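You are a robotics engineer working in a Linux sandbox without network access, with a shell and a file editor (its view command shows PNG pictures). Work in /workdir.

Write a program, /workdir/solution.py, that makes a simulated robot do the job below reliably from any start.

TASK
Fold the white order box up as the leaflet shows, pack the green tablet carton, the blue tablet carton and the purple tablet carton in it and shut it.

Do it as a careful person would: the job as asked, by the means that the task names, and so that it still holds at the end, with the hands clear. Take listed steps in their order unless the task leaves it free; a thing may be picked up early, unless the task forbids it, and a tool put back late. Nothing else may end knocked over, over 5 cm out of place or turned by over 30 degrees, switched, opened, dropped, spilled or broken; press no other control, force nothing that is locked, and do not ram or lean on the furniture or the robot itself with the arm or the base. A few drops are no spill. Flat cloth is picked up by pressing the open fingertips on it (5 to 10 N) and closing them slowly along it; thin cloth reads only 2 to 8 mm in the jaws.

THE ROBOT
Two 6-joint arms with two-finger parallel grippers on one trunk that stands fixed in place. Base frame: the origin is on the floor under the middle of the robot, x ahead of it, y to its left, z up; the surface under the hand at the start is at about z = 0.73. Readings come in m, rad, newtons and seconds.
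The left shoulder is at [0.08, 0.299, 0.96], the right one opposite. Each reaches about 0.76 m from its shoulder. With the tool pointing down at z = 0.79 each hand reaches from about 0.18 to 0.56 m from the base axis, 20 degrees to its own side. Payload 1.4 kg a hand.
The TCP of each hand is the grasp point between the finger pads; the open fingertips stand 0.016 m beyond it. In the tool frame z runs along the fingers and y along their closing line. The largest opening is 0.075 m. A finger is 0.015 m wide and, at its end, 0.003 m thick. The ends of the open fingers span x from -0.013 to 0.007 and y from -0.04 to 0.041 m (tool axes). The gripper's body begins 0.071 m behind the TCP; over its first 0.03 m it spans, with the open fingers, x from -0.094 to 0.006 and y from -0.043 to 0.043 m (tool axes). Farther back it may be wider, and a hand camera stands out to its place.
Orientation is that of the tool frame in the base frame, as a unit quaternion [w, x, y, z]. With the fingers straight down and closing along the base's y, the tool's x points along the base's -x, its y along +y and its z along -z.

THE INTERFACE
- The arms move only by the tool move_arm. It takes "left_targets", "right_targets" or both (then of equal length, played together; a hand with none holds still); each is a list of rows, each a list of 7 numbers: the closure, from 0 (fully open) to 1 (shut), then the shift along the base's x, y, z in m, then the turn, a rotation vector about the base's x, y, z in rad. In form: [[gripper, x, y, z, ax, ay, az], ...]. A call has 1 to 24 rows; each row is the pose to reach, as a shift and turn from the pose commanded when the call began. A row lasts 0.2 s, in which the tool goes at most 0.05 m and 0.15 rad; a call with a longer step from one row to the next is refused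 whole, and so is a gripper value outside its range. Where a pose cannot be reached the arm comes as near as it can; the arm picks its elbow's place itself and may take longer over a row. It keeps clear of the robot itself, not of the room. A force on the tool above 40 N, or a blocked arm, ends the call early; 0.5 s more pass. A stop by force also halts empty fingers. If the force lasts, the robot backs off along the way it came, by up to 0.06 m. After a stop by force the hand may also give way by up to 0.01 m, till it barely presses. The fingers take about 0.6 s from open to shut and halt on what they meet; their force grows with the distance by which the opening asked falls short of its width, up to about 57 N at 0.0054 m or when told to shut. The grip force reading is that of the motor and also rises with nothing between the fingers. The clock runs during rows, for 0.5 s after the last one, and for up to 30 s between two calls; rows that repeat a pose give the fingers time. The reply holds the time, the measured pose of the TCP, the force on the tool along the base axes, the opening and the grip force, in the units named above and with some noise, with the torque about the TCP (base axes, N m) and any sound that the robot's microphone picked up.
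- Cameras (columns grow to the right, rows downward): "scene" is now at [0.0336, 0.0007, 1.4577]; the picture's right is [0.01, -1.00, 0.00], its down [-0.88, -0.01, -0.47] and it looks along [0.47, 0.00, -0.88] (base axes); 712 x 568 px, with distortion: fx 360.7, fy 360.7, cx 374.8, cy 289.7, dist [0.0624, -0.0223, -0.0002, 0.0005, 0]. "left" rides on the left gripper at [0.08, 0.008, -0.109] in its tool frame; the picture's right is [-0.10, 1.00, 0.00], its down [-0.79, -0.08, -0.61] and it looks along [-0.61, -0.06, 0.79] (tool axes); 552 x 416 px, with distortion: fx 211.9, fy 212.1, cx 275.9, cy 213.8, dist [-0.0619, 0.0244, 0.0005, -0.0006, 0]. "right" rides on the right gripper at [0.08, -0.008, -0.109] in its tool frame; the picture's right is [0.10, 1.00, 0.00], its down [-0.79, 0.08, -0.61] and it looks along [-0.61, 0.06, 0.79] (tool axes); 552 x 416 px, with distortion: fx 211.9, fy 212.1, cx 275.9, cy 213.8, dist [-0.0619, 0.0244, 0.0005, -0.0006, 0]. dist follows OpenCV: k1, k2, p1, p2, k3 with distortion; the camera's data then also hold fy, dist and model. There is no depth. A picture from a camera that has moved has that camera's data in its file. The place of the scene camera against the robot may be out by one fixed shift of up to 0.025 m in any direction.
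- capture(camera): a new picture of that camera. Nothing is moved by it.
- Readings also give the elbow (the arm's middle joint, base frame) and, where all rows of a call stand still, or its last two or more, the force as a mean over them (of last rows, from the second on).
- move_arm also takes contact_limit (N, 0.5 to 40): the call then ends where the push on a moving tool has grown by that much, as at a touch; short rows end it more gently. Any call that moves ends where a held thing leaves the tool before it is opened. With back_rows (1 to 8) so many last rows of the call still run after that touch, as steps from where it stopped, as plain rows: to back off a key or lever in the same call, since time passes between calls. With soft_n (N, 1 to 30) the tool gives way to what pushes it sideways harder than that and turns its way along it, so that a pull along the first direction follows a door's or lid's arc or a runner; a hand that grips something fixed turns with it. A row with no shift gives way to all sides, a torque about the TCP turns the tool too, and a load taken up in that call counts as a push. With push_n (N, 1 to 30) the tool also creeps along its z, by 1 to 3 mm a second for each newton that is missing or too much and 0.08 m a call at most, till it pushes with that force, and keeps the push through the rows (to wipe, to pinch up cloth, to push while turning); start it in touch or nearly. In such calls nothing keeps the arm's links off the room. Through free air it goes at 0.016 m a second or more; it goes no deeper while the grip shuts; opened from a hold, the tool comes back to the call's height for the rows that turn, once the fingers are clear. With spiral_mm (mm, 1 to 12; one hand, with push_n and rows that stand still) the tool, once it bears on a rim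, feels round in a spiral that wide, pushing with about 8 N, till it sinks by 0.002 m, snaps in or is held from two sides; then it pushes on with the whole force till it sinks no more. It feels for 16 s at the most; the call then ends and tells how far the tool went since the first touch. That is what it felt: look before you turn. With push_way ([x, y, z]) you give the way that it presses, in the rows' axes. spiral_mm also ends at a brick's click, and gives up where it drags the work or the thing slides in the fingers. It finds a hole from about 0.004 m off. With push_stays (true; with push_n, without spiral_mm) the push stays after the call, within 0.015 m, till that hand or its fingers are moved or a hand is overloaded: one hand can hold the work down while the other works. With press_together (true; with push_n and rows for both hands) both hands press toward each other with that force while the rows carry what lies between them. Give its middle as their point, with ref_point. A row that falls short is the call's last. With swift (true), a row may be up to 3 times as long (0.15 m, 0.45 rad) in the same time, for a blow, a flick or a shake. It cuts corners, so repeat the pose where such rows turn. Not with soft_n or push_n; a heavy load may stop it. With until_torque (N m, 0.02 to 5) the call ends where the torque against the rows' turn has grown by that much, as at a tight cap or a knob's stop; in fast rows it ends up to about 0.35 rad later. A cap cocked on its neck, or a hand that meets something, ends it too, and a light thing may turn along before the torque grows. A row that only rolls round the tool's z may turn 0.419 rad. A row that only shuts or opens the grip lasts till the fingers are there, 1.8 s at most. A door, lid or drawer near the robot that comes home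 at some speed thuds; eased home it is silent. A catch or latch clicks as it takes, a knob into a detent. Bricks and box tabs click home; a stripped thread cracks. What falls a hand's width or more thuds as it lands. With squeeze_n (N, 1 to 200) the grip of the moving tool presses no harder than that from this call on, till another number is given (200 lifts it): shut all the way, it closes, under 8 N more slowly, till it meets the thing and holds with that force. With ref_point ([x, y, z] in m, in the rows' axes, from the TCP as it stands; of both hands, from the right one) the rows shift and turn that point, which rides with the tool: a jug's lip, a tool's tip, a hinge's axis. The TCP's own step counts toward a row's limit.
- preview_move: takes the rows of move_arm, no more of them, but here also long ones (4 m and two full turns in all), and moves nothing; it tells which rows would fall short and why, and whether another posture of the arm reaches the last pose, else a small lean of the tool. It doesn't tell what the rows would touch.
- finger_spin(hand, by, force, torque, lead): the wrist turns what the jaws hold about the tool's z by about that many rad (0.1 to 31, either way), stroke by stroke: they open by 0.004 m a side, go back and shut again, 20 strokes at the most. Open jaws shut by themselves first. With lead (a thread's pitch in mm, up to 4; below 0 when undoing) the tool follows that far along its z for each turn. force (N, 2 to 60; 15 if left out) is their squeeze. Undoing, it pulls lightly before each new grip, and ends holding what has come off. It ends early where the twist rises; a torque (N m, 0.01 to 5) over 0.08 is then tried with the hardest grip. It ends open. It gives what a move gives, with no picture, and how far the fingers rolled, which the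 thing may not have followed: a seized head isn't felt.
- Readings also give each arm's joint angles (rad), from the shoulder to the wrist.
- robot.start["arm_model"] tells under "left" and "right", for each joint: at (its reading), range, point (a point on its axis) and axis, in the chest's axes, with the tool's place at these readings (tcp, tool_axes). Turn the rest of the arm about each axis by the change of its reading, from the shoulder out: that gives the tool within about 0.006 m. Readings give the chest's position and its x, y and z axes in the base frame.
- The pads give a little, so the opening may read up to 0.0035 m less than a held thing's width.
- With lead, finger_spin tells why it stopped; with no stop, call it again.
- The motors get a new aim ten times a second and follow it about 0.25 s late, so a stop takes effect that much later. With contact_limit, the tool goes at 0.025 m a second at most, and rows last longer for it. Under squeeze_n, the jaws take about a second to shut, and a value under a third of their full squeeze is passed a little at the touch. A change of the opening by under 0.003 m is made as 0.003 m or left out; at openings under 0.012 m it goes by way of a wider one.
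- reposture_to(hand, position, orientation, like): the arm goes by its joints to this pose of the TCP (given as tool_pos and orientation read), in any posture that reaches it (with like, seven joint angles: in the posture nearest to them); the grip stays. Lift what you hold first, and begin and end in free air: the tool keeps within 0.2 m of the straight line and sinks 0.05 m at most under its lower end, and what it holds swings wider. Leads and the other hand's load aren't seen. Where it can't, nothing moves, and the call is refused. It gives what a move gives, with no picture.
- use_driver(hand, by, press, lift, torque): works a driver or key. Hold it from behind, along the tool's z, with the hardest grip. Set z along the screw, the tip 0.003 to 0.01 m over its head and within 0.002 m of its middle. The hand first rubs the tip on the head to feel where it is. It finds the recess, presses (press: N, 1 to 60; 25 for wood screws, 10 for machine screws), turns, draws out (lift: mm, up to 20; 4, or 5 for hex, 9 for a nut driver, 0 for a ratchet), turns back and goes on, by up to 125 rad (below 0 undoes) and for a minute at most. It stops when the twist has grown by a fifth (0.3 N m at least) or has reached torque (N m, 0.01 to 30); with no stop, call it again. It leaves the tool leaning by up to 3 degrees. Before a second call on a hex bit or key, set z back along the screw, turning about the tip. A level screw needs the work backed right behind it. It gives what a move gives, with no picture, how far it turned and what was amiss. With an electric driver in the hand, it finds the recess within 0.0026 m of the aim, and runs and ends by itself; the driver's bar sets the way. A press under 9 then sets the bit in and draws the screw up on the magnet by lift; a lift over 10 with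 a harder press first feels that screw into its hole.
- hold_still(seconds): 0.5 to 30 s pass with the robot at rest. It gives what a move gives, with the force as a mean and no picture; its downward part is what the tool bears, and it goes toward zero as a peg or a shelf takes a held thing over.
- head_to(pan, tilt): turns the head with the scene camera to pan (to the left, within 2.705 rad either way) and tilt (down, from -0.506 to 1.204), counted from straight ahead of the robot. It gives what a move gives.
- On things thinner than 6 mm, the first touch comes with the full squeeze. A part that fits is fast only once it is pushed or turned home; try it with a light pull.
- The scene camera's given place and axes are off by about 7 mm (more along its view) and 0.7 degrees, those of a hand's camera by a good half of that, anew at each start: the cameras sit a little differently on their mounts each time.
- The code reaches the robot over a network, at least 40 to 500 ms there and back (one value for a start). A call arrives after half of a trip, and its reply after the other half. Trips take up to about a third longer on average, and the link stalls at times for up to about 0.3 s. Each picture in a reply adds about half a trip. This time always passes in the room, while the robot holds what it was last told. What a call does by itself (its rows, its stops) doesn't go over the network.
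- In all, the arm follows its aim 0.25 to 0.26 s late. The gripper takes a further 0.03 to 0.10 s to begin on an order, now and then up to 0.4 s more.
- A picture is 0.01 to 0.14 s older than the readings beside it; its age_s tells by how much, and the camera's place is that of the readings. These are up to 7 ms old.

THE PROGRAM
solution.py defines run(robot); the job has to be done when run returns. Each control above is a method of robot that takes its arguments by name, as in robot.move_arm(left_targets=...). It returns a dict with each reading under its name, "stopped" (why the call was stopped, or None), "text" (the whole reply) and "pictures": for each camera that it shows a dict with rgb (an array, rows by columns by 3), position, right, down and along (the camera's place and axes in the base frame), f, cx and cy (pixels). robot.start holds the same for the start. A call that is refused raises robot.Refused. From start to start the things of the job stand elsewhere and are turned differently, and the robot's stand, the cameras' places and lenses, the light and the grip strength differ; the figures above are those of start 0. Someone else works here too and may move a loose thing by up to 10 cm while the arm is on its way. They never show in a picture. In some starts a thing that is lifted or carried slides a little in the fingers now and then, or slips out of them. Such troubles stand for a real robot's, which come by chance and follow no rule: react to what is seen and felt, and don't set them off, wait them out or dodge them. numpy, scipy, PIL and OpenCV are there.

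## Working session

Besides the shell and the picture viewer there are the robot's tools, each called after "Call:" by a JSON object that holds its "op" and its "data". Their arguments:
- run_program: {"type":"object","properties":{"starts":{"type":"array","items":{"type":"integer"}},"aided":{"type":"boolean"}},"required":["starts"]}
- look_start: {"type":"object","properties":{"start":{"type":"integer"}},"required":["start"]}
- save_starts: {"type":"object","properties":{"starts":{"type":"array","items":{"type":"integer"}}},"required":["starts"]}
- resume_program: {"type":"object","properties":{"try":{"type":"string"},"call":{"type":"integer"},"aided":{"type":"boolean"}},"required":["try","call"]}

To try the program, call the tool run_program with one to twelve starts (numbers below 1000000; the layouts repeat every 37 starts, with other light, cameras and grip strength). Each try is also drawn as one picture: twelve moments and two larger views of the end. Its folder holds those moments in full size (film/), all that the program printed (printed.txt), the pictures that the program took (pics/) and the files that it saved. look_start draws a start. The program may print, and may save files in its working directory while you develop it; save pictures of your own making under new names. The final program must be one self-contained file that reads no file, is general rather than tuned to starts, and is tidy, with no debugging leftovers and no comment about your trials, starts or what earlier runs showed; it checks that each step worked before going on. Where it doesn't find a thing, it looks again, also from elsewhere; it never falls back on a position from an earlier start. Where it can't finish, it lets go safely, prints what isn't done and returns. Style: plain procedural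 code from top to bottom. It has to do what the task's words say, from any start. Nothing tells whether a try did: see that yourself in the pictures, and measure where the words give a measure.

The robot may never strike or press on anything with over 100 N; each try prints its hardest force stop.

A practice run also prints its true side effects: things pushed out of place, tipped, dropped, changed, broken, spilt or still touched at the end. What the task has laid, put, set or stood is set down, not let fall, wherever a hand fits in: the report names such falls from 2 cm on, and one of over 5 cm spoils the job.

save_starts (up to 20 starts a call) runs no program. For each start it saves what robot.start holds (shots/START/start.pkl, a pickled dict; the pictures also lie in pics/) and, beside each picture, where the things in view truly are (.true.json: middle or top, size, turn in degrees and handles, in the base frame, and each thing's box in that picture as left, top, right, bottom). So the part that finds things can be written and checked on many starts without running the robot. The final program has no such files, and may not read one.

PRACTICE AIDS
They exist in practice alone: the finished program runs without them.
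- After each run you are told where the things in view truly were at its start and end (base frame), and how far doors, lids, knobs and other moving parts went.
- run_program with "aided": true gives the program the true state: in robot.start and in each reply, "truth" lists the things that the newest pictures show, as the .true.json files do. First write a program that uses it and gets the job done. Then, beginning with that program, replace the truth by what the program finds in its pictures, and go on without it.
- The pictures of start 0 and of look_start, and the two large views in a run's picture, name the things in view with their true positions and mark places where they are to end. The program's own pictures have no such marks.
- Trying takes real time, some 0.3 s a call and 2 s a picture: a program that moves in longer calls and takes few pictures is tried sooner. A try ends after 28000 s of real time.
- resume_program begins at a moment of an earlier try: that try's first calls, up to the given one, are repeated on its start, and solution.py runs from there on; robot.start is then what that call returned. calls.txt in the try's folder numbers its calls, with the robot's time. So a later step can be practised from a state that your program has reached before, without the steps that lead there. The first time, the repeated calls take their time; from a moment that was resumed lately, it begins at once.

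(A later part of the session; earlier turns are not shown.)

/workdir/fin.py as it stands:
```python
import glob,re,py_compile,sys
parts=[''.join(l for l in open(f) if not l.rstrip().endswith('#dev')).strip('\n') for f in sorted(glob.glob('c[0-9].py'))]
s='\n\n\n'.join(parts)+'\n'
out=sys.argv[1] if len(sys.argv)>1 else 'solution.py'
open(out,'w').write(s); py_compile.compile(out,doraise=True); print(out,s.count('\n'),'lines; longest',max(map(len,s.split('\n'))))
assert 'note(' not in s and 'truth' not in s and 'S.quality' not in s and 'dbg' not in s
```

```bash
cd /workdir && python3 fin.py && cp solution.py old/v086/solution_final.py && cat c6.py
```

```text
solution.py 2085 lines; longest 171
# ---------------------------------------------------------------- handling the cartons

STATION = np.array([0.39, 0])      # about where both hands can work on the box
PLACES_INSIDE = (0, -50, 50)


def carton_grip(place, facing, z, jaws):
    return straddle(crease_frame(place, (0, 0), (0, 1), facing), 0, z, 0, jaws)


def carton_outline(hand, facing, place=ORIGIN):
    return {hand: [carton_grip(place, facing, z, 60) for z in (6, 62)]}


def grip_ease(hand, places):
    """For each place, how well the hand takes a carton there, and the facing for that."""
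    values = np.array([ease(carton_outline(hand, facing), places) for facing in (1, -1)])
    return values.max(0), 1 - 2 * values.argmax(0)


def take_from_memory(name):
    """Where a carton lies; it is looked for if that isn't known. From here on it no longer counts as being in the way."""
    if name in S.cartons:
        return S.cartons.pop(name)
    for view in side_views():
        inside_box = [(place_inside(S.mean[BOX], x, 1), 0.03) for x in PLACES_INSIDE if 'front' in S.done]
        for centre, reach in [(np.array([0.4, 0, 0]), 0.6), (view.at * [1, 1, 0], 0.25)] + inside_box:
            place = find_carton(view, name, centre, reach)
            if place is not None:
                if look_up(S.footing, place[None]) < 0:
                    S.cartons[name] = place
                    survey(view, S.map)
                return S.cartons.pop(name, place)
    raise Stuck(f"the {name} carton can't be seen")


def place_inside(box, x, end):
    return np.r_[on_box(box, x, 5, 0)[:2], box[2] + 90 * end]


def lies_on_another(place):
    """Whether a carton reaches over a packed one, as it may after slipping from the jaws."""
    x, y, _ = np.transpose([in_box_frame(on_box(place, along, across, 0)) for along in (-30, 0, 30) for across in (-14, 14)])
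    return any(((abs(x - taken) < 20) & (abs(y - 5) < 36)).any() for taken in S.packed)


def lies_inside(place):
    x, y, degrees = in_box_frame(place)
    return (abs(x) < 12 or 35 < abs(x) < 60) and -7 < y < 20 and abs(abs(degrees) - 90) < 12 and not lies_on_another(place)


def see_carton(hand, name, place, goal, swing=30):
    """Bring the hand to the goal near a carton and find the carton from there."""
    travel(hand, goal)
    view = picture(hand)
    view.at = view.at - CARTON_TOP * UP * lies_on_another(place)
    seen = find_carton(view, name, place, 0.03, swing)
    if seen is None:
        seen = find_carton(view, name, place, 0.14)
    note('carton', name, 'q%.2f' % S.quality, seen is not None and carton_error(name, seen))  #dev
    if seen is None:
        raise Moved
    return seen


def free_table(places, box):
    """How far a carton at each of the places would be from the table's edge, the box and other things."""
    points = np.concatenate([places[..., :2], 0 * places[..., :1] + TABLE], -1)
    things = np.minimum(look_up(S.room, points), carton_distance(points)) - 0.05
    from_box = look_up(ndimage.distance_transform_edt(~covered_by(panel_corners(S.mean[BOX]))) * CELL, points) - 0.045
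    return np.minimum(np.minimum(things, look_up(S.footing, points) - 0.045), from_box if box else 1)


def table_places(turns):
    return np.stack(np.meshgrid(np.arange(0.19, 0.6, 0.015), np.arange(-0.6, 0.6, 0.015), turns), -1).reshape(-1, 3)


def draw_nearer(name, place):
    """Drag a carton that no hand can grip to where one can, or else a part of the way."""
    leanings = np.array([about(UP, a) @ about([0, 1, 0], lean) @ about(UP, b - a) @ DOWN
                         for lean in (8, 16, 24, 34, 44, 54) for a in range(0, 360, 15) for b in range(0, 360, 15)])
    top = np.array([0, 0, 1000 * CARTON_TOP])
    hand = max(HANDS, key=lambda hand: drag_ease(hand, on_box(place, *top), leanings).max())
    leanings = leanings[np.argsort(-drag_ease(hand, on_box(place, *top), leanings))[:500]]
    goals = table_places([place[2]])
    goals = goals[(np.linalg.norm(goals - place, axis=1) > 0.03) & (free_table(goals, False) > 0)]
    cost = np.linalg.norm(goals - place, axis=1) + 20 * np.maximum(-free_table(np.linspace(place, goals, 12)[2:], True), 0).mean(0)
    cost += 0.1 * np.minimum(lack(grip_ease(hand, goals)[0]), 4)
    best = np.argsort(cost)[:40]
    eases = np.array([np.min([drag_ease(hand, on_box(each, *top), leanings) for each in np.linspace(place, goal, 4)], 0)
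                      for goal in goals[best]])
    if not (eases > -0.05).any():                  # the map overstates what stands about, so it may be grazed
        raise Stuck(f"the {name} carton is out of reach")
    worth = np.minimum(eases, AMPLE) + 3 * np.minimum(eases, 0.05) - 0.1 * leanings[:, 2, 2] - 0.5 * cost[best, None]
    i, j = np.unravel_index(worth.argmax(), worth.shape)
    goal, R = goals[best[i]], leanings[j]
    note('draw', name, hand, goal.round(2), round(cost[best[i]], 2), round(eases[i, j], 2), R[:, 2].round(2), R[:, 0].round(2))  #dev
    rest(other(hand))
    seen = see_carton(hand, name, place, waypoint(on_box(place, *top) + 0.07 * UP, R, 0))
    if apart(seen, place) < 0.04:
        drag(hand, np.array([on_box(p, *top) for p in np.linspace(seen, goal, 8)]), [R] * 8)
        seen = see_carton(hand, name, np.r_[goal[:2], seen[2]], S.aim[hand])
    S.cartons[name] = seen
    raise Moved


def pick_up(hand, name, place, facing):
    rest(other(hand))
    high, swing, jaws = (75, 180, 50) if over_box(place) else (62, 30, 60)
    seen = see_carton(hand, name, place, carton_grip(place, facing, high, OPEN), swing)
    if apart(seen, place) > 0.035:
        S.cartons[name] = seen
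        raise Moved
    z = 6 + 3 * over_box(seen) + 13 * lies_on_another(seen)
    go(hand, carton_grip(seen, facing, high, jaws), carton_grip(seen, facing, z + 24, jaws), free=True)
    settle(hand)
    go(hand, carton_grip(seen, facing, z, jaws), step=0.008)
    if not 34 < grip(hand, S.aim[hand], 25) < 44:
        raise Halted
    go(hand, raised(S.aim[hand], 0.028))


def carry(hand, goal):
    """Take the held carton to the goal waypoint by the lowest route that keeps clear of everything."""
    start, things = S.aim[hand], box_points(S.mean[BOX])
    things = np.vstack([things, [on_box(c, x, 0, 20) for c in S.cartons.values() for x in (-25, 25)] or things])
    detours = [[changed(end, p=np.array([x, y, start.p[2]]))] for x in (0.25, 0.28, 0.31)
               for y in np.linspace(start.p[1], goal.p[1], 5) for end in (start, goal)]
    routes = []
    for detour in [[]] + detours:
        p, R = joint_route(hand, *(joints_for(hand, w.p, w.R) for w in [start, *detour, goal]))
        below = ((np.linalg.norm(p[:, None, :2] - things[:, :2], axis=-1) < 0.075) * (things[:, 2] - TABLE)).max(1)
        p[:, 2] = TABLE + TIP[2] + np.maximum(below + 0.022, 0.035)
        centres, radii = spheres(hand, p, R, 40)
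        clear = [np.minimum((look_up(S.room, centres + height * UP) - radii).min(-1), look_up(S.room, p + height * UP) - 0.03) > 0.012
                 for height in HEIGHTS]
        p[:, 2] = ndimage.maximum_filter1d(p[:, 2] + HEIGHTS[np.argmax(clear, 0)], 3)
        room = min(joint_margin(joints_for(hand, p, R)).min() - 0.05, from_plate(*spheres(hand, p, R, 40)).min(), look_up(S.footing, p).min())
        if room > 0.01 or not detour:
            routes.append((p[:, 2].max() + p[:, 2].mean() + 0.001 * len(p), p, R))
    _, p, R = min(routes, key=lambda route: route[0])
    note('carry at', round((p[:, 2].max() - TABLE - TIP[2]) * 1000))  #dev
    go(hand, *[changed(start, p=p, R=R) for p, R in zip(p, R)], goal, free=True)
    if opening(hand) < 30:
        raise Halted


def lower(hand, above, place, facing, z):
    """Lower the held carton at `above`, and at last to the place z mm over the table; tells whether it got there."""
    go(hand, carton_grip(above, facing, z + 32, 0), free=True)
    settle(hand)
    go(hand, carton_grip(above, facing, z + 11, 0), carton_grip(place, facing, z + 8, 0), carton_grip(place, facing, z + 4, 0), step=0.008)
    note('lowered', round(1000 * (pose(hand)[0][2] - S.aim[hand].p[2])))  #dev
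    return pose(hand)[0][2] - S.aim[hand].p[2] < 0.008


def release(hand):
    here = changed(S.aim[hand], jaws=45)
    go(hand, here, here, here, raised(here, 0.055), raised(here, 0.055, jaws=OPEN), squeeze_n=200)


def set_down(hand, place, facing):
    carry(hand, carton_grip(place, facing, 35, 0))
    lower(hand, place, place, facing, 3 * over_box(place))
    release(hand)


def out_of_the_way(places):
    """How far places are from where the blank lies and where it will be turned about."""
    return np.minimum(np.minimum(*(np.linalg.norm(places[..., :2] - centre, axis=-1) for centre in (STATION, S.mean[:2]))), 0.37)


def park(name):
    """Move a carton one step toward a spot where it isn't in the way of the folding; tells whether it may stay."""
    place = take_from_memory(name)
    spots = table_places(np.arange(0, 180, 30))
    spots = spots[free_table(spots, False) > 0]
    eases = {hand: grip_ease(hand, spots)[0] for hand in HANDS}
    worth = {hand: out_of_the_way(spots) - 0.03 * lack(eases[hand]) - (free_table(spots, True) < 0) for hand in HANDS}
    takers = [hand for hand in HANDS if grip_ease(hand, place)[0] > ENOUGH - 0.02]
    best = max(HANDS, key=lambda hand: min(worth[hand].max(), 0.29) + 0.03 * (hand in takers))
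    note('park', name, round(out_of_the_way(place), 2), takers, {h: round(worth[h].max(), 2) for h in HANDS})  #dev
    if out_of_the_way(place) > min(worth[best].max() - 0.03, 0.3) or not takers and np.linalg.norm(place[:2] - STATION) > 0.2:
        S.cartons[name] = place
        return True
    if not takers:
        draw_nearer(name, place)
    hand = best if best in takers else takers[0]
    spot = spots[((worth[hand] if hand == best else np.minimum(*eases.values())) - 0.2 * np.hypot(*(spots - place)[:, :2].T)).argmax()]
    facing = grip_ease(hand, place)[1][0]
    spot[2] += 180 * (grip_ease(hand, spot)[1][0] != facing)
    note('to', hand, spot.round(2))  #dev
    pick_up(hand, name, place, facing)
    set_down(hand, spot, facing)
    S.cartons[name] = see_carton(hand, name, spot, S.aim[hand])
    return hand == best


def put_inside(hand, facing, x, end):
    """Lay the held carton in its place in the box; tells whether that could be done."""
    wide = 1.1 * x                 # coming down here, no finger lands on the middle carton
    carry(hand, carton_grip(place_inside(S.mean[BOX], wide, end), facing, 62, 0))
    for last in (False, False, False, True):
        settle(hand, 0.005)
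        seen = look(picture(hand))
        above, place = (place_inside(S.mean[BOX], each, end) for each in (wide, x))
        if not seen or ease(carton_outline(hand, facing), place)[0] < 0.05:
            return False
        over = carton_grip(above, facing, 62, 0)
        near = np.linalg.norm((over.p - pose(hand)[0])[:2]) < 0.015
        go(hand, raised(S.aim[hand], 0.005), over, free=True)
        if (near or last) and (lower(hand, above, place, facing, 3) or last):
            release(hand)
            return True
        go(hand, over)
        loosen(0.005, 2)


def pack(name):
    """Move a carton one step toward its place in the box; tells whether it is seen to lie there."""
    place = take_from_memory(name)
    if not lies_inside(place):
        facings = {hand: facing[0] for hand in HANDS for value, facing in [grip_ease(hand, place)] if value > ENOUGH - 0.02}
        if not facings:
            draw_nearer(name, place)
        if not over_box(place):
            S.cartons[name] = place
        # The middle one goes in first: put in later, it would push its neighbours under the lid's wings.
        free = [x for x in PLACES_INSIDE if x not in S.packed][:2 if 0 in S.packed else 1]
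        hand, x, end = bring([way(name + ' carton', None, (hand, x, end), carton_outline(hand, facings[hand], place_inside(ORIGIN, x, end)))
                              for hand in facings for x in free for end in (1, -1)]).arguments
        S.cartons.pop(name, None)
        pick_up(hand, name, place, facings[hand])
        if not put_inside(hand, facings[hand], x, end):
            set_down(hand, place, facings[hand])
            find_box()
            return False
        look(picture(hand))
        place = see_carton(hand, name, place_inside(S.mean[BOX], x, end), S.aim[hand])
    if not lies_inside(place):
        S.cartons[name] = place
        return False
    S.packed.add(min(PLACES_INSIDE, key=lambda x: abs(x - in_box_frame(place)[0])))
    return True


def for_each_carton(step):
    for name in BANDS:
        keep_trying(lambda: step(name), 16, f"the {name} carton couldn't be moved")


# ---------------------------------------------------------------- the job

def wake(robot):
    S.robot, S.reply = robot, robot.start
    S.mean, S.cov = np.zeros(47), np.zeros((47, 47))
    S.done, S.tried, S.packed, S.cartons = set(), set(), set(), {}
    S.clicks, S.tucks, S.sprung, S.confirmed = 0, 0, (0, 0), False
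    S.room, S.footing = np.ones((2, 2, 2)), np.ones((2, 2))
    expect(slice(0, 3), [0.4, 0, 0], [0.3, 0.3, 180])
    expect(SCENE, 0, [0.012] * 3 + [0.009] * 3)
    S.sent, S.aim, S.last_q, S.heading, S.lag, S.lag_cov, S.mount, S.mount_score, S.mount_looks = ({} for _ in range(9))
    for hand in HANDS:
        expect(slice(ARM[hand].start, ARM[hand].start + 6), 0, [0.007, 0.008, 0.012, 0.045, 0.03, 0.05])
        S.aim[hand], S.heading[hand] = waypoint(UP, DOWN, min(opening(hand), OPEN)), np.zeros(6)
        S.lag[hand], S.lag_cov[hand] = USUAL_LAG, np.eye(18) * 0.004 ** 2
        guess_command(hand, read_pose(hand), 1.5)
        S.mount_score[hand], S.mount_looks[hand] = np.zeros(len(MOUNT_SHIFTS)), 0


def get_bearings():
    """Find the box, the cartons and the free table, with all three cameras agreeing on where they are."""
    rest(*HANDS)
    S.reply = S.robot.head_to(pan=0, tilt=1.05)
    for calibrated in (False, True):
        view = look(picture('scene')) if calibrated else None
        view = view or find_box()
        places = {name: find_carton(view, name, np.array([0.45, 0, 0]), 0.5) for name in BANDS}
        S.cartons = {name: place for name, place in places.items() if place is not None}
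        survey(view)
        for hand in HANDS * (not calibrated):
            points = np.array([on_box(S.mean[BOX], 0, y, 20) for y in (-30, 20, 70, 120)])
            travel(hand, over_point(hand, points[drag_ease(hand, points).argmax()]))
            look(picture(hand))
            rest(hand)
    return True


def run(robot):
    wake(robot)
    try:
        keep_trying(get_bearings, 3, "the table couldn't be looked over")
        for_each_carton(park)
        work_through(flap_ways('right side', 'left side'), 'sides')
        work_through(ear_ways(), 'ears')
        work_through(flap_ways('wall top') + upright_ways(), 'hem and the sides')
        work_through(front_ways(), 'front wall')
        work_through(flap_ways('right lid wing', 'left lid wing', 'lid flap'), "lid's wings and flap")
        for_each_carton(pack)
        keep_trying(shut_box, 20, "the lid didn't stay shut")
        print('The box is folded, packed and shut.')
    except (Stuck, robot.Refused) as trouble:
        let_go_of_all()
        for hand in HANDS:
            with suppress(Halted):
                rest(hand)
        print(f'Not finished: {trouble}. The box is not shut and holds {len(S.packed)} of the 3 cartons.')
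```

Call:
{"op": "run_program", "data": {"starts": [172,173,174,175,176,177,178,179,180,181,182,183]}}

```text
start 172: the program ran to its end; ended at 1106 s after 659 calls; force stops 0; side effects: none; picture: runs/087_start172/film.png
truly, at the start (base frame, m): white order box middle [0.463, 0.181, 0.731], turned -114.0 degrees; green tablet carton middle [0.32, 0.338, 0.738], turned 13.0 degrees; white order box inside top [0.465, 0.181, 0.733], turned -114.0 degrees; blue tablet carton middle [0.564, 0.359, 0.738], turned -140.0 degrees; purple tablet carton middle [0.401, -0.086, 0.738], turned 168.0 degrees; white order box right front ear middle [0.348, 0.115, 0.731], turned to -0.0 degrees (shut 90.0, open 0.0); white order box right side middle [0.42, 0.083, 0.731], turned to 0.0 degrees (shut 90.0, open 0.0); white order box inner wall middle [0.349, 0.231, 0.731], turned to 0.0 degrees (shut 90.0, open 0.0); white order box wall top middle [0.37, 0.222, 0.731], turned to -0.0 degrees (shut 90.0, open 0.0); white order box front wall middle [0.392, 0.212, 0.731], turned to -0.0 degrees (shut 90.0, open 0.0); white order box right back ear middle [0.491, 0.053, 0.731], turned to 0.0 degrees (shut 90.0, open 0.0); white order box left front ear middle [0.434, 0.311, 0.731], turned to -0.0 degrees (shut 90.0, open 0.0); white order box back wall middle [0.534, 0.15, 0.731], turned to -0.0 degrees (shut 90.0, open 0.0); white order box right lid wing middle [0.563, 0.032, 0.731], turned to 0.0 degrees (shut 90.0, open 0.0); white order box left side middle [0.506, 0.28, 0.731], turned to 0.0 degrees (shut 90.0, open 0.0); white order box lid middle [0.6, 0.122, 0.731], turned to -0.0 degrees (shut 90.0, open 0.0)
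truly, at the end (base frame, m): white order box middle [0.366, 0.074, 0.731], turned 2.0 degrees; green tablet carton middle [0.366, 0.075, 0.741], turned 93.0 degrees; white order box inside top [0.366, 0.076, 0.733], turned 2.0 degrees; blue tablet carton middle [0.314, 0.074, 0.741], turned -86.0 degrees; purple tablet carton middle [0.418, 0.077, 0.741], turned -88.0 degrees; grooved post middle [0.443, -0.436, 0.794], turned -90.0 degrees; grooved post middle [0.443, -0.38, 0.794], turned -90.0 degrees; grooved post middle [0.443, -0.324, 0.794], turned -90.0 degrees; peg board middle [0.443, -0.38, 0.744], turned -90.0 degrees
truly, parts that move: white order box right front ear turns from 90 (shut) to 0 (open) degrees: -0 at the start, -27.9 to 172 on the way, 89.5 at the end; white order box right side turns from 90 (shut) to 0 (open) degrees: 0 at the start, 0 to 146.2 on the way, 89.8 at the end; white order box inner wall turns from 90 (shut) to 0 (open) degrees: 0 at the start, -1.7 to 110 on the way, 92.8 at the end; white order box wall top turns from 90 (shut) to 0 (open) degrees: -0 at the start, -0 to 98.3 on the way, 87.3 at the end; white order box front wall turns from 90 (shut) to 0 (open) degrees: -0 at the start, -0.4 to 90.7 on the way, 89.3 at the end; white order box right back ear turns from 90 (shut) to 0 (open) degrees: 0 at the start, -27.9 to 172 on the way, 87.6 at the end; white order box left front ear turns from 90 (shut) to 0 (open) degrees: -0 at the start, -27.9 to 164.1 on the way, 89.5 at the end; white order box back wall turns from 90 (shut) to 0 (open) degrees: -0 at the start, -0.2 to 90.7 on the way, 87 at the end
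The box is folded, packed and shut.

start 173: the program ran to its end; ended at 1135 s after 660 calls; force stops 0; side effects: none; picture: runs/087_start173/film.png
truly, at the start (base frame, m): white order box middle [0.345, 0.02, 0.731], turned -93.0 degrees; green tablet carton middle [0.277, 0.215, 0.738], turned 51.0 degrees; white order box inside top [0.346, 0.02, 0.733], turned -93.0 degrees; blue tablet carton middle [0.603, 0.251, 0.738], turned -107.0 degrees; purple tablet carton middle [0.367, -0.24, 0.738], turned 57.0 degrees; white order box left side middle [0.349, 0.127, 0.731], turned to 0.0 degrees (shut 90.0, open 0.0); white order box right side middle [0.34, -0.087, 0.731], turned to 0.0 degrees (shut 90.0, open 0.0); white order box left back ear middle [0.426, 0.123, 0.731], turned to 0.0 degrees (shut 90.0, open 0.0); white order box left front ear middle [0.271, 0.13, 0.731], turned to -0.0 degrees (shut 90.0, open 0.0); white order box right front ear middle [0.261, -0.083, 0.731], turned to -0.0 degrees (shut 90.0, open 0.0); white order box right back ear middle [0.416, -0.09, 0.731], turned to 0.0 degrees (shut 90.0, open 0.0); white order box front wall middle [0.267, 0.023, 0.731], turned to -0.0 degrees (shut 90.0, open 0.0); white order box left lid wing middle [0.5, 0.11, 0.731], turned to 0.0 degrees (shut 90.0, open 0.0); white order box wall top middle [0.244, 0.025, 0.731], turned to -0.0 degrees (shut 90.0, open 0.0); white order box inner wall middle [0.22, 0.026, 0.731], turned to 0.0 degrees (shut 90.0, open 0.0); white order box back wall middle [0.422, 0.016, 0.731], turned to -0.0 degrees (shut 90.0, open 0.0)
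truly, at the end (base frame, m): white order box middle [0.376, 0.101, 0.731], turned 6.0 degrees; green tablet carton middle [0.377, 0.103, 0.741], turned 97.0 degrees; white order box inside top [0.376, 0.103, 0.733], turned 6.0 degrees; blue tablet carton middle [0.329, 0.099, 0.741], turned 97.0 degrees; purple tablet carton middle [0.428, 0.11, 0.741], turned -85.0 degrees; grooved post middle [0.393, -0.486, 0.794], turned -90.0 degrees; grooved post middle [0.393, -0.43, 0.794], turned -90.0 degrees; grooved post middle [0.393, -0.374, 0.794], turned -90.0 degrees; peg board middle [0.393, -0.43, 0.744], turned -90.0 degrees; battery middle [0.503, -0.485, 0.755], turned -90.0 degrees
truly, parts that move: white order box left side turns from 90 (shut) to 0 (open) degrees: 0 at the start, 0 to 146 on the way, 90.1 at the end; white order box right side turns from 90 (shut) to 0 (open) degrees: 0 at the start, 0 to 145.2 on the way, 89.8 at the end; white order box left back ear turns from 90 (shut) to 0 (open) degrees: 0 at the start, -27.9 to 172 on the way, 90.3 at the end; white order box left front ear turns from 90 (shut) to 0 (open) degrees: -0 at the start, -27.9 to 172 on the way, 89.5 at the end; white order box right front ear turns from 90 (shut) to 0 (open) degrees: -0 at the start, -25.8 to 172 on the way, 89.5 at the end; white order box right back ear turns from 90 (shut) to 0 (open) degrees: 0 at the start, -25.8 to 172 on the way, 88.3 at the end; white order box front wall turns from 90 (shut) to 0 (open) degrees: -0 at the start, -0.2 to 90.7 on the way, 89.3 at the end; white order box left lid wing turns from 90 (shut) to 0 (open) degrees: 0 at the start, 0 to 149.9 on the way, 87.4 at the end
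The box is folded, packed and shut.

start 174: the program ran to its end; ended at 1227 s after 725 calls; force stops 1, the hardest at 40 N; side effects: none; picture: runs/087_start174/film.png
truly, at the start (base frame, m): white order box middle [0.466, -0.005, 0.731], turned -114.0 degrees; green tablet carton middle [0.611, 0.194, 0.738], turned 111.0 degrees; white order box inside top [0.467, -0.005, 0.733], turned -114.0 degrees; blue tablet carton middle [0.519, 0.156, 0.738], turned -160.0 degrees; purple tablet carton middle [0.545, -0.26, 0.738], turned -92.0 degrees; white order box right front ear middle [0.351, -0.071, 0.731], turned to -0.0 degrees (shut 90.0, open 0.0); white order box right side middle [0.423, -0.103, 0.731], turned to 0.0 degrees (shut 90.0, open 0.0); white order box right back ear middle [0.493, -0.133, 0.731], turned to 0.0 degrees (shut 90.0, open 0.0); white order box wall top middle [0.373, 0.036, 0.731], turned to -0.0 degrees (shut 90.0, open 0.0); white order box front wall middle [0.395, 0.026, 0.731], turned to -0.0 degrees (shut 90.0, open 0.0); white order box inner wall middle [0.351, 0.045, 0.731], turned to 0.0 degrees (shut 90.0, open 0.0); white order box back wall middle [0.536, -0.035, 0.731], turned to -0.0 degrees (shut 90.0, open 0.0); white order box right lid wing middle [0.566, -0.154, 0.731], turned to 0.0 degrees (shut 90.0, open 0.0); grooved post middle [0.493, -0.424, 0.794], turned -90.0 degrees; white order box left front ear middle [0.436, 0.125, 0.731], turned to -0.0 degrees (shut 90.0, open 0.0); white order box lid middle [0.602, -0.064, 0.731], turned to -0.0 degrees (shut 90.0, open 0.0)
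truly, at the end (base frame, m): white order box middle [0.387, 0.09, 0.731], turned 7.0 degrees; green tablet carton middle [0.385, 0.094, 0.741], turned 96.0 degrees; white order box inside top [0.387, 0.092, 0.733], turned 7.0 degrees; blue tablet carton middle [0.333, 0.085, 0.741], turned -83.0 degrees; purple tablet carton middle [0.432, 0.1, 0.741], turned -84.0 degrees; grooved post middle [0.493, -0.536, 0.794], turned -90.0 degrees; grooved post middle [0.493, -0.48, 0.794], turned -90.0 degrees; grooved post middle [0.493, -0.424, 0.794], turned -90.0 degrees; peg board middle [0.493, -0.48, 0.744], turned -90.0 degrees
truly, parts that move: white order box right front ear turns from 90 (shut) to 0 (open) degrees: -0 at the start, -27.9 to 172 on the way, 89.5 at the end; white order box right side turns from 90 (shut) to 0 (open) degrees: 0 at the start, 0 to 146.5 on the way, 89.8 at the end; white order box right back ear turns from 90 (shut) to 0 (open) degrees: 0 at the start, -27.9 to 172 on the way, 87.5 at the end; white order box wall top turns from 90 (shut) to 0 (open) degrees: -0 at the start, -0 to 100.1 on the way, 88.7 at the end; white order box front wall turns from 90 (shut) to 0 (open) degrees: -0 at the start, -0.2 to 90.6 on the way, 89.3 at the end; white order box inner wall turns from 90 (shut) to 0 (open) degrees: 0 at the start, -1.4 to 111.4 on the way, 91.7 at the end; white order box back wall turns from 90 (shut) to 0 (open) degrees: -0 at the start, -0.9 to 90.7 on the way, 87.1 at the end; white order box right lid wing turns from 90 (shut) to 0 (open) degrees: 0 at the start, 0 to 168.3 on the way, 92.7 at the end
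The box is folded, packed and shut.

start 175: the program ran to its end; ended at 1218 s after 717 calls; force stops 0; side effects: none; picture: runs/087_start175/film.png
truly, at the start (base frame, m): white order box middle [0.487, -0.029, 0.731], turned -143.0 degrees; green tablet carton middle [0.365, 0.276, 0.738], turned 53.0 degrees; white order box inside top [0.488, -0.03, 0.733], turned -143.0 degrees; blue tablet carton middle [0.5, 0.249, 0.738], turned 116.0 degrees; purple tablet carton middle [0.399, -0.289, 0.738], turned 19.0 degrees; white order box right front ear middle [0.354, -0.03, 0.731], turned to -0.0 degrees (shut 90.0, open 0.0); white order box right side middle [0.401, -0.093, 0.731], turned to 0.0 degrees (shut 90.0, open 0.0); white order box inner wall middle [0.412, 0.071, 0.731], turned to 0.0 degrees (shut 90.0, open 0.0); white order box right back ear middle [0.448, -0.154, 0.731], turned to 0.0 degrees (shut 90.0, open 0.0); white order box wall top middle [0.426, 0.052, 0.731], turned to -0.0 degrees (shut 90.0, open 0.0); white order box front wall middle [0.44, 0.033, 0.731], turned to -0.0 degrees (shut 90.0, open 0.0); white order box left front ear middle [0.525, 0.099, 0.731], turned to -0.0 degrees (shut 90.0, open 0.0); white order box back wall middle [0.534, -0.09, 0.731], turned to -0.0 degrees (shut 90.0, open 0.0); white order box right lid wing middle [0.501, -0.208, 0.731], turned to 0.0 degrees (shut 90.0, open 0.0); white order box lid middle [0.577, -0.148, 0.731], turned to -0.0 degrees (shut 90.0, open 0.0); white order box left side middle [0.572, 0.036, 0.731], turned to 0.0 degrees (shut 90.0, open 0.0)
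truly, at the end (base frame, m): white order box middle [0.39, 0.083, 0.731], turned 4.0 degrees; green tablet carton middle [0.386, 0.09, 0.741], turned 95.0 degrees; white order box inside top [0.39, 0.085, 0.733], turned 4.0 degrees; blue tablet carton middle [0.333, 0.088, 0.741], turned -86.0 degrees; purple tablet carton middle [0.442, 0.097, 0.741], turned 93.0 degrees; grooved post middle [0.493, -0.486, 0.794], turned -90.0 degrees; grooved post middle [0.493, -0.43, 0.794], turned -90.0 degrees; grooved post middle [0.493, -0.374, 0.794], turned -90.0 degrees
truly, parts that move: white order box right front ear turns from 90 (shut) to 0 (open) degrees: -0 at the start, -23.8 to 172 on the way, 89.5 at the end; white order box right side turns from 90 (shut) to 0 (open) degrees: 0 at the start, 0 to 144.4 on the way, 89.8 at the end; white order box inner wall turns from 90 (shut) to 0 (open) degrees: 0 at the start, -2.1 to 110.9 on the way, 89 at the end; white order box right back ear turns from 90 (shut) to 0 (open) degrees: 0 at the start, -23.8 to 172 on the way, 87.4 at the end; white order box wall top turns from 90 (shut) to 0 (open) degrees: -0 at the start, -0 to 97.6 on the way, 90.8 at the end; white order box front wall turns from 90 (shut) to 0 (open) degrees: -0 at the start, -0.3 to 90.6 on the way, 89.3 at the end; white order box left front ear turns from 90 (shut) to 0 (open) degrees: -0 at the start, -16.4 to 172 on the way, 89.5 at the end; white order box back wall turns from 90 (shut) to 0 (open) degrees: -0 at the start, -0.3 to 90.8 on the way, 86.9 at the end
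The box is folded, packed and shut.

start 176: the program ran to its end; ended at 1210 s after 669 calls; force stops 0; side effects: none; picture: runs/087_start176/film.png
truly, at the start (base frame, m): white order box middle [0.333, 0.003, 0.731], turned -106.0 degrees; green tablet carton middle [0.289, 0.258, 0.738], turned -4.0 degrees; white order box inside top [0.335, 0.003, 0.733], turned -106.0 degrees; blue tablet carton middle [0.597, 0.121, 0.738], turned -67.0 degrees; purple tablet carton middle [0.495, -0.277, 0.738], turned 40.0 degrees; white order box left side middle [0.363, 0.106, 0.731], turned to 0.0 degrees (shut 90.0, open 0.0); white order box left front ear middle [0.288, 0.128, 0.731], turned to -0.0 degrees (shut 90.0, open 0.0); white order box left back ear middle [0.437, 0.084, 0.731], turned to 0.0 degrees (shut 90.0, open 0.0); white order box front wall middle [0.259, 0.025, 0.731], turned to -0.0 degrees (shut 90.0, open 0.0); white order box left lid wing middle [0.506, 0.053, 0.731], turned to 0.0 degrees (shut 90.0, open 0.0); white order box back wall middle [0.407, -0.019, 0.731], turned to -0.0 degrees (shut 90.0, open 0.0); white order box wall top middle [0.236, 0.032, 0.731], turned to -0.0 degrees (shut 90.0, open 0.0); white order box right front ear middle [0.227, -0.077, 0.731], turned to -0.0 degrees (shut 90.0, open 0.0); white order box inner wall middle [0.214, 0.039, 0.731], turned to -0.0 degrees (shut 90.0, open 0.0); white order box right side middle [0.303, -0.099, 0.731], turned to 0.0 degrees (shut 90.0, open 0.0); white order box lid middle [0.476, -0.039, 0.731], turned to -0.0 degrees (shut 90.0, open 0.0)
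truly, at the end (base frame, m): white order box middle [0.363, 0.012, 0.732], turned -169.0 degrees; green tablet carton middle [0.281, 0.265, 0.738], turned -8.0 degrees; white order box inside top [0.363, 0.01, 0.733], turned -169.0 degrees; blue tablet carton middle [0.597, 0.121, 0.738], turned -67.0 degrees; purple tablet carton middle [0.495, -0.277, 0.738], turned 40.0 degrees; grooved post middle [0.393, -0.486, 0.794], turned -90.0 degrees; grooved post middle [0.393, -0.43, 0.794], turned -90.0 degrees; grooved post middle [0.393, -0.374, 0.794], turned -90.0 degrees; peg board middle [0.393, -0.43, 0.744], turned -90.0 degrees; battery middle [0.503, -0.485, 0.755], turned -90.0 degrees
truly, parts that move: white order box left side turns from 90 (shut) to 0 (open) degrees: 0 at the start, 0 to 141.8 on the way, 88.4 at the end; white order box left front ear turns from 90 (shut) to 0 (open) degrees: -0 at the start, -18.6 to 172 on the way, 89.5 at the end; white order box left back ear turns from 90 (shut) to 0 (open) degrees: 0 at the start, -18.5 to 170.8 on the way, 87.2 at the end; white order box front wall turns from 90 (shut) to 0 (open) degrees: -0 at the start, -0.3 to 90 on the way, 89.4 at the end; white order box left lid wing turns from 90 (shut) to 0 (open) degrees: 0 at the start, 0 to 157.3 on the way, 90.2 at the end; white order box back wall turns from 90 (shut) to 0 (open) degrees: -0 at the start, -0.3 to 1.5 on the way, -0.1 at the end; white order box wall top turns from 90 (shut) to 0 (open) degrees: -0 at the start, -0 to 101.2 on the way, 80 at the end; white order box right front ear turns from 90 (shut) to 0 (open) degrees: -0 at the start, -25.4 to 172 on the way, 89.5 at the end
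Not finished: the green carton couldn't be moved. The box is not shut and holds 0 of the 3 cartons.

start 177: the program ran to its end; ended at 1396 s after 726 calls; force stops 0; side effects: none; picture: runs/087_start177/film.png
truly, at the start (base frame, m): white order box middle [0.473, -0.013, 0.731], turned -76.0 degrees; green tablet carton middle [0.594, 0.187, 0.738], turned 3.0 degrees; white order box inside top [0.475, -0.013, 0.733], turned -76.0 degrees; blue tablet carton middle [0.317, 0.159, 0.738], turned -148.0 degrees; purple tablet carton middle [0.375, -0.238, 0.738], turned -117.0 degrees; white order box left front ear middle [0.37, 0.071, 0.731], turned to -0.0 degrees (shut 90.0, open 0.0); white order box left side middle [0.447, 0.091, 0.731], turned to 0.0 degrees (shut 90.0, open 0.0); white order box left back ear middle [0.521, 0.109, 0.731], turned to 0.0 degrees (shut 90.0, open 0.0); white order box front wall middle [0.398, -0.032, 0.731], turned to -0.0 degrees (shut 90.0, open 0.0); white order box wall top middle [0.375, -0.038, 0.731], turned to 0.0 degrees (shut 90.0, open 0.0); white order box inner wall middle [0.352, -0.044, 0.731], turned to 0.0 degrees (shut 90.0, open 0.0); white order box right front ear middle [0.423, -0.136, 0.731], turned to -0.0 degrees (shut 90.0, open 0.0); white order box left lid wing middle [0.596, 0.118, 0.731], turned to 0.0 degrees (shut 90.0, open 0.0); white order box back wall middle [0.548, 0.006, 0.731], turned to 0.0 degrees (shut 90.0, open 0.0); white order box right side middle [0.499, -0.117, 0.731], turned to 0.0 degrees (shut 90.0, open 0.0); white order box lid middle [0.618, 0.024, 0.731], turned to 0.0 degrees (shut 90.0, open 0.0)
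truly, at the end (base frame, m): white order box middle [0.361, 0.054, 0.731], turned -5.0 degrees; green tablet carton middle [0.364, 0.062, 0.741], turned 83.0 degrees; white order box inside top [0.361, 0.056, 0.733], turned -5.0 degrees; blue tablet carton middle [0.413, 0.056, 0.741], turned -97.0 degrees; purple tablet carton middle [0.316, 0.064, 0.741], turned -97.0 degrees; grooved post middle [0.443, -0.53, 0.794], turned -90.0 degrees; grooved post middle [0.443, -0.474, 0.794], turned -90.0 degrees; grooved post middle [0.443, -0.586, 0.794], turned -90.0 degrees; peg board middle [0.443, -0.53, 0.744], turned -90.0 degrees
truly, parts that move: white order box left front ear turns from 90 (shut) to 0 (open) degrees: -0 at the start, -13.3 to 172 on the way, 89.5 at the end; white order box left side turns from 90 (shut) to 0 (open) degrees: 0 at the start, 0 to 140.4 on the way, 89.8 at the end; white order box left back ear turns from 90 (shut) to 0 (open) degrees: 0 at the start, -13.3 to 172 on the way, 95 at the end; white order box front wall turns from 90 (shut) to 0 (open) degrees: -0 at the start, -0.2 to 90.4 on the way, 89.4 at the end; white order box wall top turns from 90 (shut) to 0 (open) degrees: 0 at the start, 0 to 102.2 on the way, 84.2 at the end; white order box inner wall turns from 90 (shut) to 0 (open) degrees: 0 at the start, -2.2 to 110.4 on the way, 96.1 at the end; white order box right front ear turns from 90 (shut) to 0 (open) degrees: -0 at the start, -27.2 to 161.2 on the way, 89.5 at the end; white order box left lid wing turns from 90 (shut) to 0 (open) degrees: 0 at the start, 0 to 169.8 on the way, 89.7 at the end
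The box is folded, packed and shut.

start 178: the program ran to its end; ended at 1296 s after 778 calls; force stops 0; side effects: none; picture: runs/087_start178/film.png
truly, at the start (base frame, m): white order box middle [0.401, 0.017, 0.731], turned -57.0 degrees; green tablet carton middle [0.299, 0.197, 0.738], turned 34.0 degrees; white order box inside top [0.402, 0.018, 0.733], turned -57.0 degrees; blue tablet carton middle [0.505, 0.242, 0.738], turned 2.0 degrees; purple tablet carton middle [0.294, -0.316, 0.738], turned 157.0 degrees; white order box left back ear middle [0.407, 0.149, 0.731], turned to 0.0 degrees (shut 90.0, open 0.0); white order box inner wall middle [0.296, -0.05, 0.731], turned to 0.0 degrees (shut 90.0, open 0.0); white order box left side middle [0.342, 0.107, 0.731], turned to 0.0 degrees (shut 90.0, open 0.0); white order box wall top middle [0.316, -0.038, 0.731], turned to -0.0 degrees (shut 90.0, open 0.0); white order box right front ear middle [0.393, -0.115, 0.731], turned to -0.0 degrees (shut 90.0, open 0.0); white order box front wall middle [0.336, -0.025, 0.731], turned to -0.0 degrees (shut 90.0, open 0.0); white order box left lid wing middle [0.475, 0.181, 0.731], turned to 0.0 degrees (shut 90.0, open 0.0); white order box left front ear middle [0.276, 0.064, 0.731], turned to -0.0 degrees (shut 90.0, open 0.0); white order box right side middle [0.459, -0.072, 0.731], turned to 0.0 degrees (shut 90.0, open 0.0); white order box back wall middle [0.465, 0.06, 0.731], turned to -0.0 degrees (shut 90.0, open 0.0); white order box lid middle [0.526, 0.099, 0.731], turned to -0.0 degrees (shut 90.0, open 0.0)
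truly, at the end (base frame, m): white order box middle [0.367, -0.053, 0.731], turned -174.0 degrees; green tablet carton middle [0.365, -0.06, 0.741], turned 99.0 degrees; white order box inside top [0.367, -0.055, 0.733], turned -174.0 degrees; blue tablet carton middle [0.412, -0.044, 0.741], turned 98.0 degrees; purple tablet carton middle [0.314, -0.061, 0.741], turned 95.0 degrees; grooved post middle [0.393, -0.53, 0.794], turned -90.0 degrees; grooved post middle [0.393, -0.474, 0.794], turned -90.0 degrees; grooved post middle [0.393, -0.586, 0.794], turned -90.0 degrees; peg board middle [0.393, -0.53, 0.744], turned -90.0 degrees; battery middle [0.503, -0.523, 0.755], turned -90.0 degrees
truly, parts that move: white order box left back ear turns from 90 (shut) to 0 (open) degrees: 0 at the start, -27.7 to 166.1 on the way, 85.3 at the end; white order box inner wall turns from 90 (shut) to 0 (open) degrees: 0 at the start, -1.9 to 109.6 on the way, 96.3 at the end; white order box left side turns from 90 (shut) to 0 (open) degrees: 0 at the start, 0 to 145.9 on the way, 90.1 at the end; white order box wall top turns from 90 (shut) to 0 (open) degrees: -0 at the start, -0 to 102.6 on the way, 84.1 at the end; white order box right front ear turns from 90 (shut) to 0 (open) degrees: -0 at the start, -16.5 to 172 on the way, 89.5 at the end; white order box front wall turns from 90 (shut) to 0 (open) degrees: -0 at the start, -0.2 to 89.9 on the way, 89.4 at the end; white order box left lid wing turns from 90 (shut) to 0 (open) degrees: 0 at the start, 0 to 169.9 on the way, 96.4 at the end; white order box left front ear turns from 90 (shut) to 0 (open) degrees: -0 at the start, -27.8 to 172 on the way, 89.5 at the end
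The box is folded, packed and shut.

start 179: the program ran to its end; ended at 1136 s after 612 calls; force stops 0; side effects: none; picture: runs/087_start179/film.png
truly, at the start (base frame, m): white order box middle [0.286, -0.076, 0.731], turned -86.0 degrees; green tablet carton middle [0.363, 0.108, 0.738], turned -167.0 degrees; white order box inside top [0.287, -0.076, 0.733], turned -86.0 degrees; blue tablet carton middle [0.498, 0.176, 0.738], turned 75.0 degrees; purple tablet carton middle [0.35, -0.298, 0.738], turned 155.0 degrees; white order box right back ear middle [0.37, -0.177, 0.731], turned to 0.0 degrees (shut 90.0, open 0.0); white order box right side middle [0.294, -0.183, 0.731], turned to 0.0 degrees (shut 90.0, open 0.0); white order box left back ear middle [0.354, 0.036, 0.731], turned to 0.0 degrees (shut 90.0, open 0.0); white order box left side middle [0.278, 0.031, 0.731], turned to 0.0 degrees (shut 90.0, open 0.0); white order box right lid wing middle [0.444, -0.161, 0.731], turned to 0.0 degrees (shut 90.0, open 0.0); white order box back wall middle [0.363, -0.071, 0.731], turned to -0.0 degrees (shut 90.0, open 0.0); white order box left lid wing middle [0.43, 0.032, 0.731], turned to 0.0 degrees (shut 90.0, open 0.0); white order box right front ear middle [0.215, -0.189, 0.731], turned to -0.0 degrees (shut 90.0, open 0.0); white order box left front ear middle [0.199, 0.024, 0.731], turned to -0.0 degrees (shut 90.0, open 0.0); white order box lid middle [0.435, -0.065, 0.731], turned to -0.0 degrees (shut 90.0, open 0.0); white order box front wall middle [0.209, -0.082, 0.731], turned to -0.0 degrees (shut 90.0, open 0.0)
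truly, at the end (base frame, m): white order box middle [0.281, -0.242, 0.732], turned -34.0 degrees; green tablet carton middle [0.283, -0.238, 0.741], turned 56.0 degrees; white order box inside top [0.282, -0.24, 0.733], turned -34.0 degrees; blue tablet carton middle [0.265, -0.42, 0.75], turned 91.0 degrees; purple tablet carton middle [0.413, -0.36, 0.738], turned -90.0 degrees; grooved post middle [0.343, -0.53, 0.794], turned -90.0 degrees; grooved post middle [0.343, -0.474, 0.794], turned -90.0 degrees; grooved post middle [0.343, -0.586, 0.794], turned -90.0 degrees; white order box wall top middle [0.25, -0.286, 0.773], turned to 80.9 degrees (shut 90.0, open 0.0); peg board middle [0.343, -0.53, 0.744], turned -90.0 degrees; white order box front wall middle [0.248, -0.288, 0.752], turned to 89.3 degrees (shut 90.0, open 0.0); white order box inner wall middle [0.252, -0.283, 0.753], turned to 98.0 degrees (shut 90.0, open 0.0); white order box right side middle [0.352, -0.29, 0.752], turned to 90.1 degrees (shut 90.0, open 0.0); battery middle [0.453, -0.523, 0.755], turned -90.0 degrees; white order box left side middle [0.209, -0.192, 0.752], turned to 88.5 degrees (shut 90.0, open 0.0); battery middle [0.453, -0.585, 0.755], turned -90.0 degrees
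truly, parts that move: white order box right back ear turns from 90 (shut) to 0 (open) degrees: 0 at the start, -18.1 to 172 on the way, 88.5 at the end; white order box right side turns from 90 (shut) to 0 (open) degrees: 0 at the start, 0 to 143.2 on the way, 90.1 at the end; white order box left back ear turns from 90 (shut) to 0 (open) degrees: 0 at the start, -18.5 to 172 on the way, 87.6 at the end; white order box left side turns from 90 (shut) to 0 (open) degrees: 0 at the start, 0 to 143.7 on the way, 88.5 at the end; white order box right lid wing turns from 90 (shut) to 0 (open) degrees: 0 at the start, 0 to 158.2 on the way, 90.9 at the end; white order box back wall turns from 90 (shut) to 0 (open) degrees: -0 at the start, -0.4 to 0.4 on the way, -0 at the end; white order box left lid wing turns from 90 (shut) to 0 (open) degrees: 0 at the start, 0 to 167.3 on the way, 96.1 at the end; white order box right front ear turns from 90 (shut) to 0 (open) degrees: -0 at the start, -18.1 to 168.6 on the way, 89.5 at the end
Not finished: the blue carton can't be seen. The box is not shut and holds 1 of the 3 cartons.

start 180: the program ran to its end; ended at 1290 s after 708 calls; force stops 0; side effects: none; picture: runs/087_start180/film.png
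truly, at the start (base frame, m): white order box middle [0.482, -0.013, 0.731], turned -72.0 degrees; green tablet carton middle [0.512, 0.233, 0.738], turned 117.0 degrees; white order box inside top [0.484, -0.012, 0.733], turned -72.0 degrees; blue tablet carton middle [0.651, 0.279, 0.738], turned 102.0 degrees; purple tablet carton middle [0.538, -0.234, 0.738], turned -69.0 degrees; white order box inner wall middle [0.364, -0.052, 0.731], turned to 0.0 degrees (shut 90.0, open 0.0); white order box wall top middle [0.386, -0.044, 0.731], turned to -0.0 degrees (shut 90.0, open 0.0); white order box front wall middle [0.409, -0.037, 0.731], turned to -0.0 degrees (shut 90.0, open 0.0); white order box right front ear middle [0.441, -0.139, 0.731], turned to -0.0 degrees (shut 90.0, open 0.0); white order box left front ear middle [0.374, 0.064, 0.731], turned to -0.0 degrees (shut 90.0, open 0.0); white order box right side middle [0.516, -0.115, 0.731], turned to 0.0 degrees (shut 90.0, open 0.0); white order box left side middle [0.449, 0.089, 0.731], turned to 0.0 degrees (shut 90.0, open 0.0); grooved post middle [0.493, -0.374, 0.794], turned -90.0 degrees; white order box back wall middle [0.556, 0.011, 0.731], turned to -0.0 degrees (shut 90.0, open 0.0); white order box right back ear middle [0.589, -0.09, 0.731], turned to 0.0 degrees (shut 90.0, open 0.0); white order box left back ear middle [0.522, 0.113, 0.731], turned to 0.0 degrees (shut 90.0, open 0.0)
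truly, at the end (base frame, m): white order box middle [0.372, 0.067, 0.731], turned 0.0 degrees; green tablet carton middle [0.371, 0.067, 0.741], turned 89.0 degrees; white order box inside top [0.372, 0.069, 0.733], turned 0.0 degrees; blue tablet carton middle [0.319, 0.07, 0.741], turned -90.0 degrees; purple tablet carton middle [0.419, 0.066, 0.741], turned 88.0 degrees; grooved post middle [0.493, -0.486, 0.794], turned -90.0 degrees; grooved post middle [0.493, -0.43, 0.794], turned -90.0 degrees; grooved post middle [0.493, -0.374, 0.794], turned -90.0 degrees
truly, parts that move: white order box inner wall turns from 90 (shut) to 0 (open) degrees: 0 at the start, -2.5 to 111 on the way, 94.8 at the end; white order box wall top turns from 90 (shut) to 0 (open) degrees: -0 at the start, -0 to 98.5 on the way, 84.7 at the end; white order box front wall turns from 90 (shut) to 0 (open) degrees: -0 at the start, -0.3 to 90.6 on the way, 89.3 at the end; white order box right front ear turns from 90 (shut) to 0 (open) degrees: -0 at the start, -27.9 to 172 on the way, 89.5 at the end; white order box left front ear turns from 90 (shut) to 0 (open) degrees: -0 at the start, -24.4 to 165.7 on the way, 89.5 at the end; white order box right side turns from 90 (shut) to 0 (open) degrees: 0 at the start, 0 to 146.4 on the way, 89.8 at the end; white order box left side turns from 90 (shut) to 0 (open) degrees: 0 at the start, 0 to 144.6 on the way, 90 at the end; white order box back wall turns from 90 (shut) to 0 (open) degrees: -0 at the start, -0.2 to 90.7 on the way, 87.1 at the end
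The box is folded, packed and shut.

start 181: the program ran to its end; ended at 1217 s after 656 calls; force stops 0; side effects: none; picture: runs/087_start181/film.png
truly, at the start (base frame, m): white order box middle [0.409, 0.129, 0.731], turned -149.0 degrees; green tablet carton middle [0.282, 0.284, 0.738], turned -149.0 degrees; white order box inside top [0.41, 0.127, 0.733], turned -149.0 degrees; blue tablet carton middle [0.479, 0.305, 0.738], turned -9.0 degrees; purple tablet carton middle [0.432, -0.164, 0.738], turned -58.0 degrees; white order box inner wall middle [0.345, 0.235, 0.731], turned to 0.0 degrees (shut 90.0, open 0.0); white order box right back ear middle [0.358, 0.008, 0.731], turned to 0.0 degrees (shut 90.0, open 0.0); white order box wall top middle [0.357, 0.215, 0.731], turned to -0.0 degrees (shut 90.0, open 0.0); white order box front wall middle [0.369, 0.195, 0.731], turned to -0.0 degrees (shut 90.0, open 0.0); white order box right side middle [0.318, 0.073, 0.731], turned to 0.0 degrees (shut 90.0, open 0.0); white order box right lid wing middle [0.405, -0.051, 0.731], turned to 0.0 degrees (shut 90.0, open 0.0); white order box right front ear middle [0.277, 0.14, 0.731], turned to -0.0 degrees (shut 90.0, open 0.0); white order box left front ear middle [0.46, 0.251, 0.731], turned to -0.0 degrees (shut 90.0, open 0.0); white order box back wall middle [0.449, 0.062, 0.731], turned to -0.0 degrees (shut 90.0, open 0.0); white order box lid middle [0.487, 0.001, 0.731], turned to -0.0 degrees (shut 90.0, open 0.0); white order box left side middle [0.501, 0.184, 0.731], turned to 0.0 degrees (shut 90.0, open 0.0)
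truly, at the end (base frame, m): white order box middle [0.365, 0.099, 0.731], turned 2.0 degrees; green tablet carton middle [0.366, 0.104, 0.741], turned -88.0 degrees; white order box inside top [0.364, 0.101, 0.733], turned 2.0 degrees; blue tablet carton middle [0.315, 0.099, 0.741], turned 94.0 degrees; purple tablet carton middle [0.418, 0.103, 0.741], turned -89.0 degrees; grooved post middle [0.393, -0.486, 0.794], turned -90.0 degrees; grooved post middle [0.393, -0.43, 0.794], turned -90.0 degrees; grooved post middle [0.393, -0.374, 0.794], turned -90.0 degrees; peg board middle [0.393, -0.43, 0.744], turned -90.0 degrees; battery middle [0.503, -0.485, 0.755], turned -90.0 degrees
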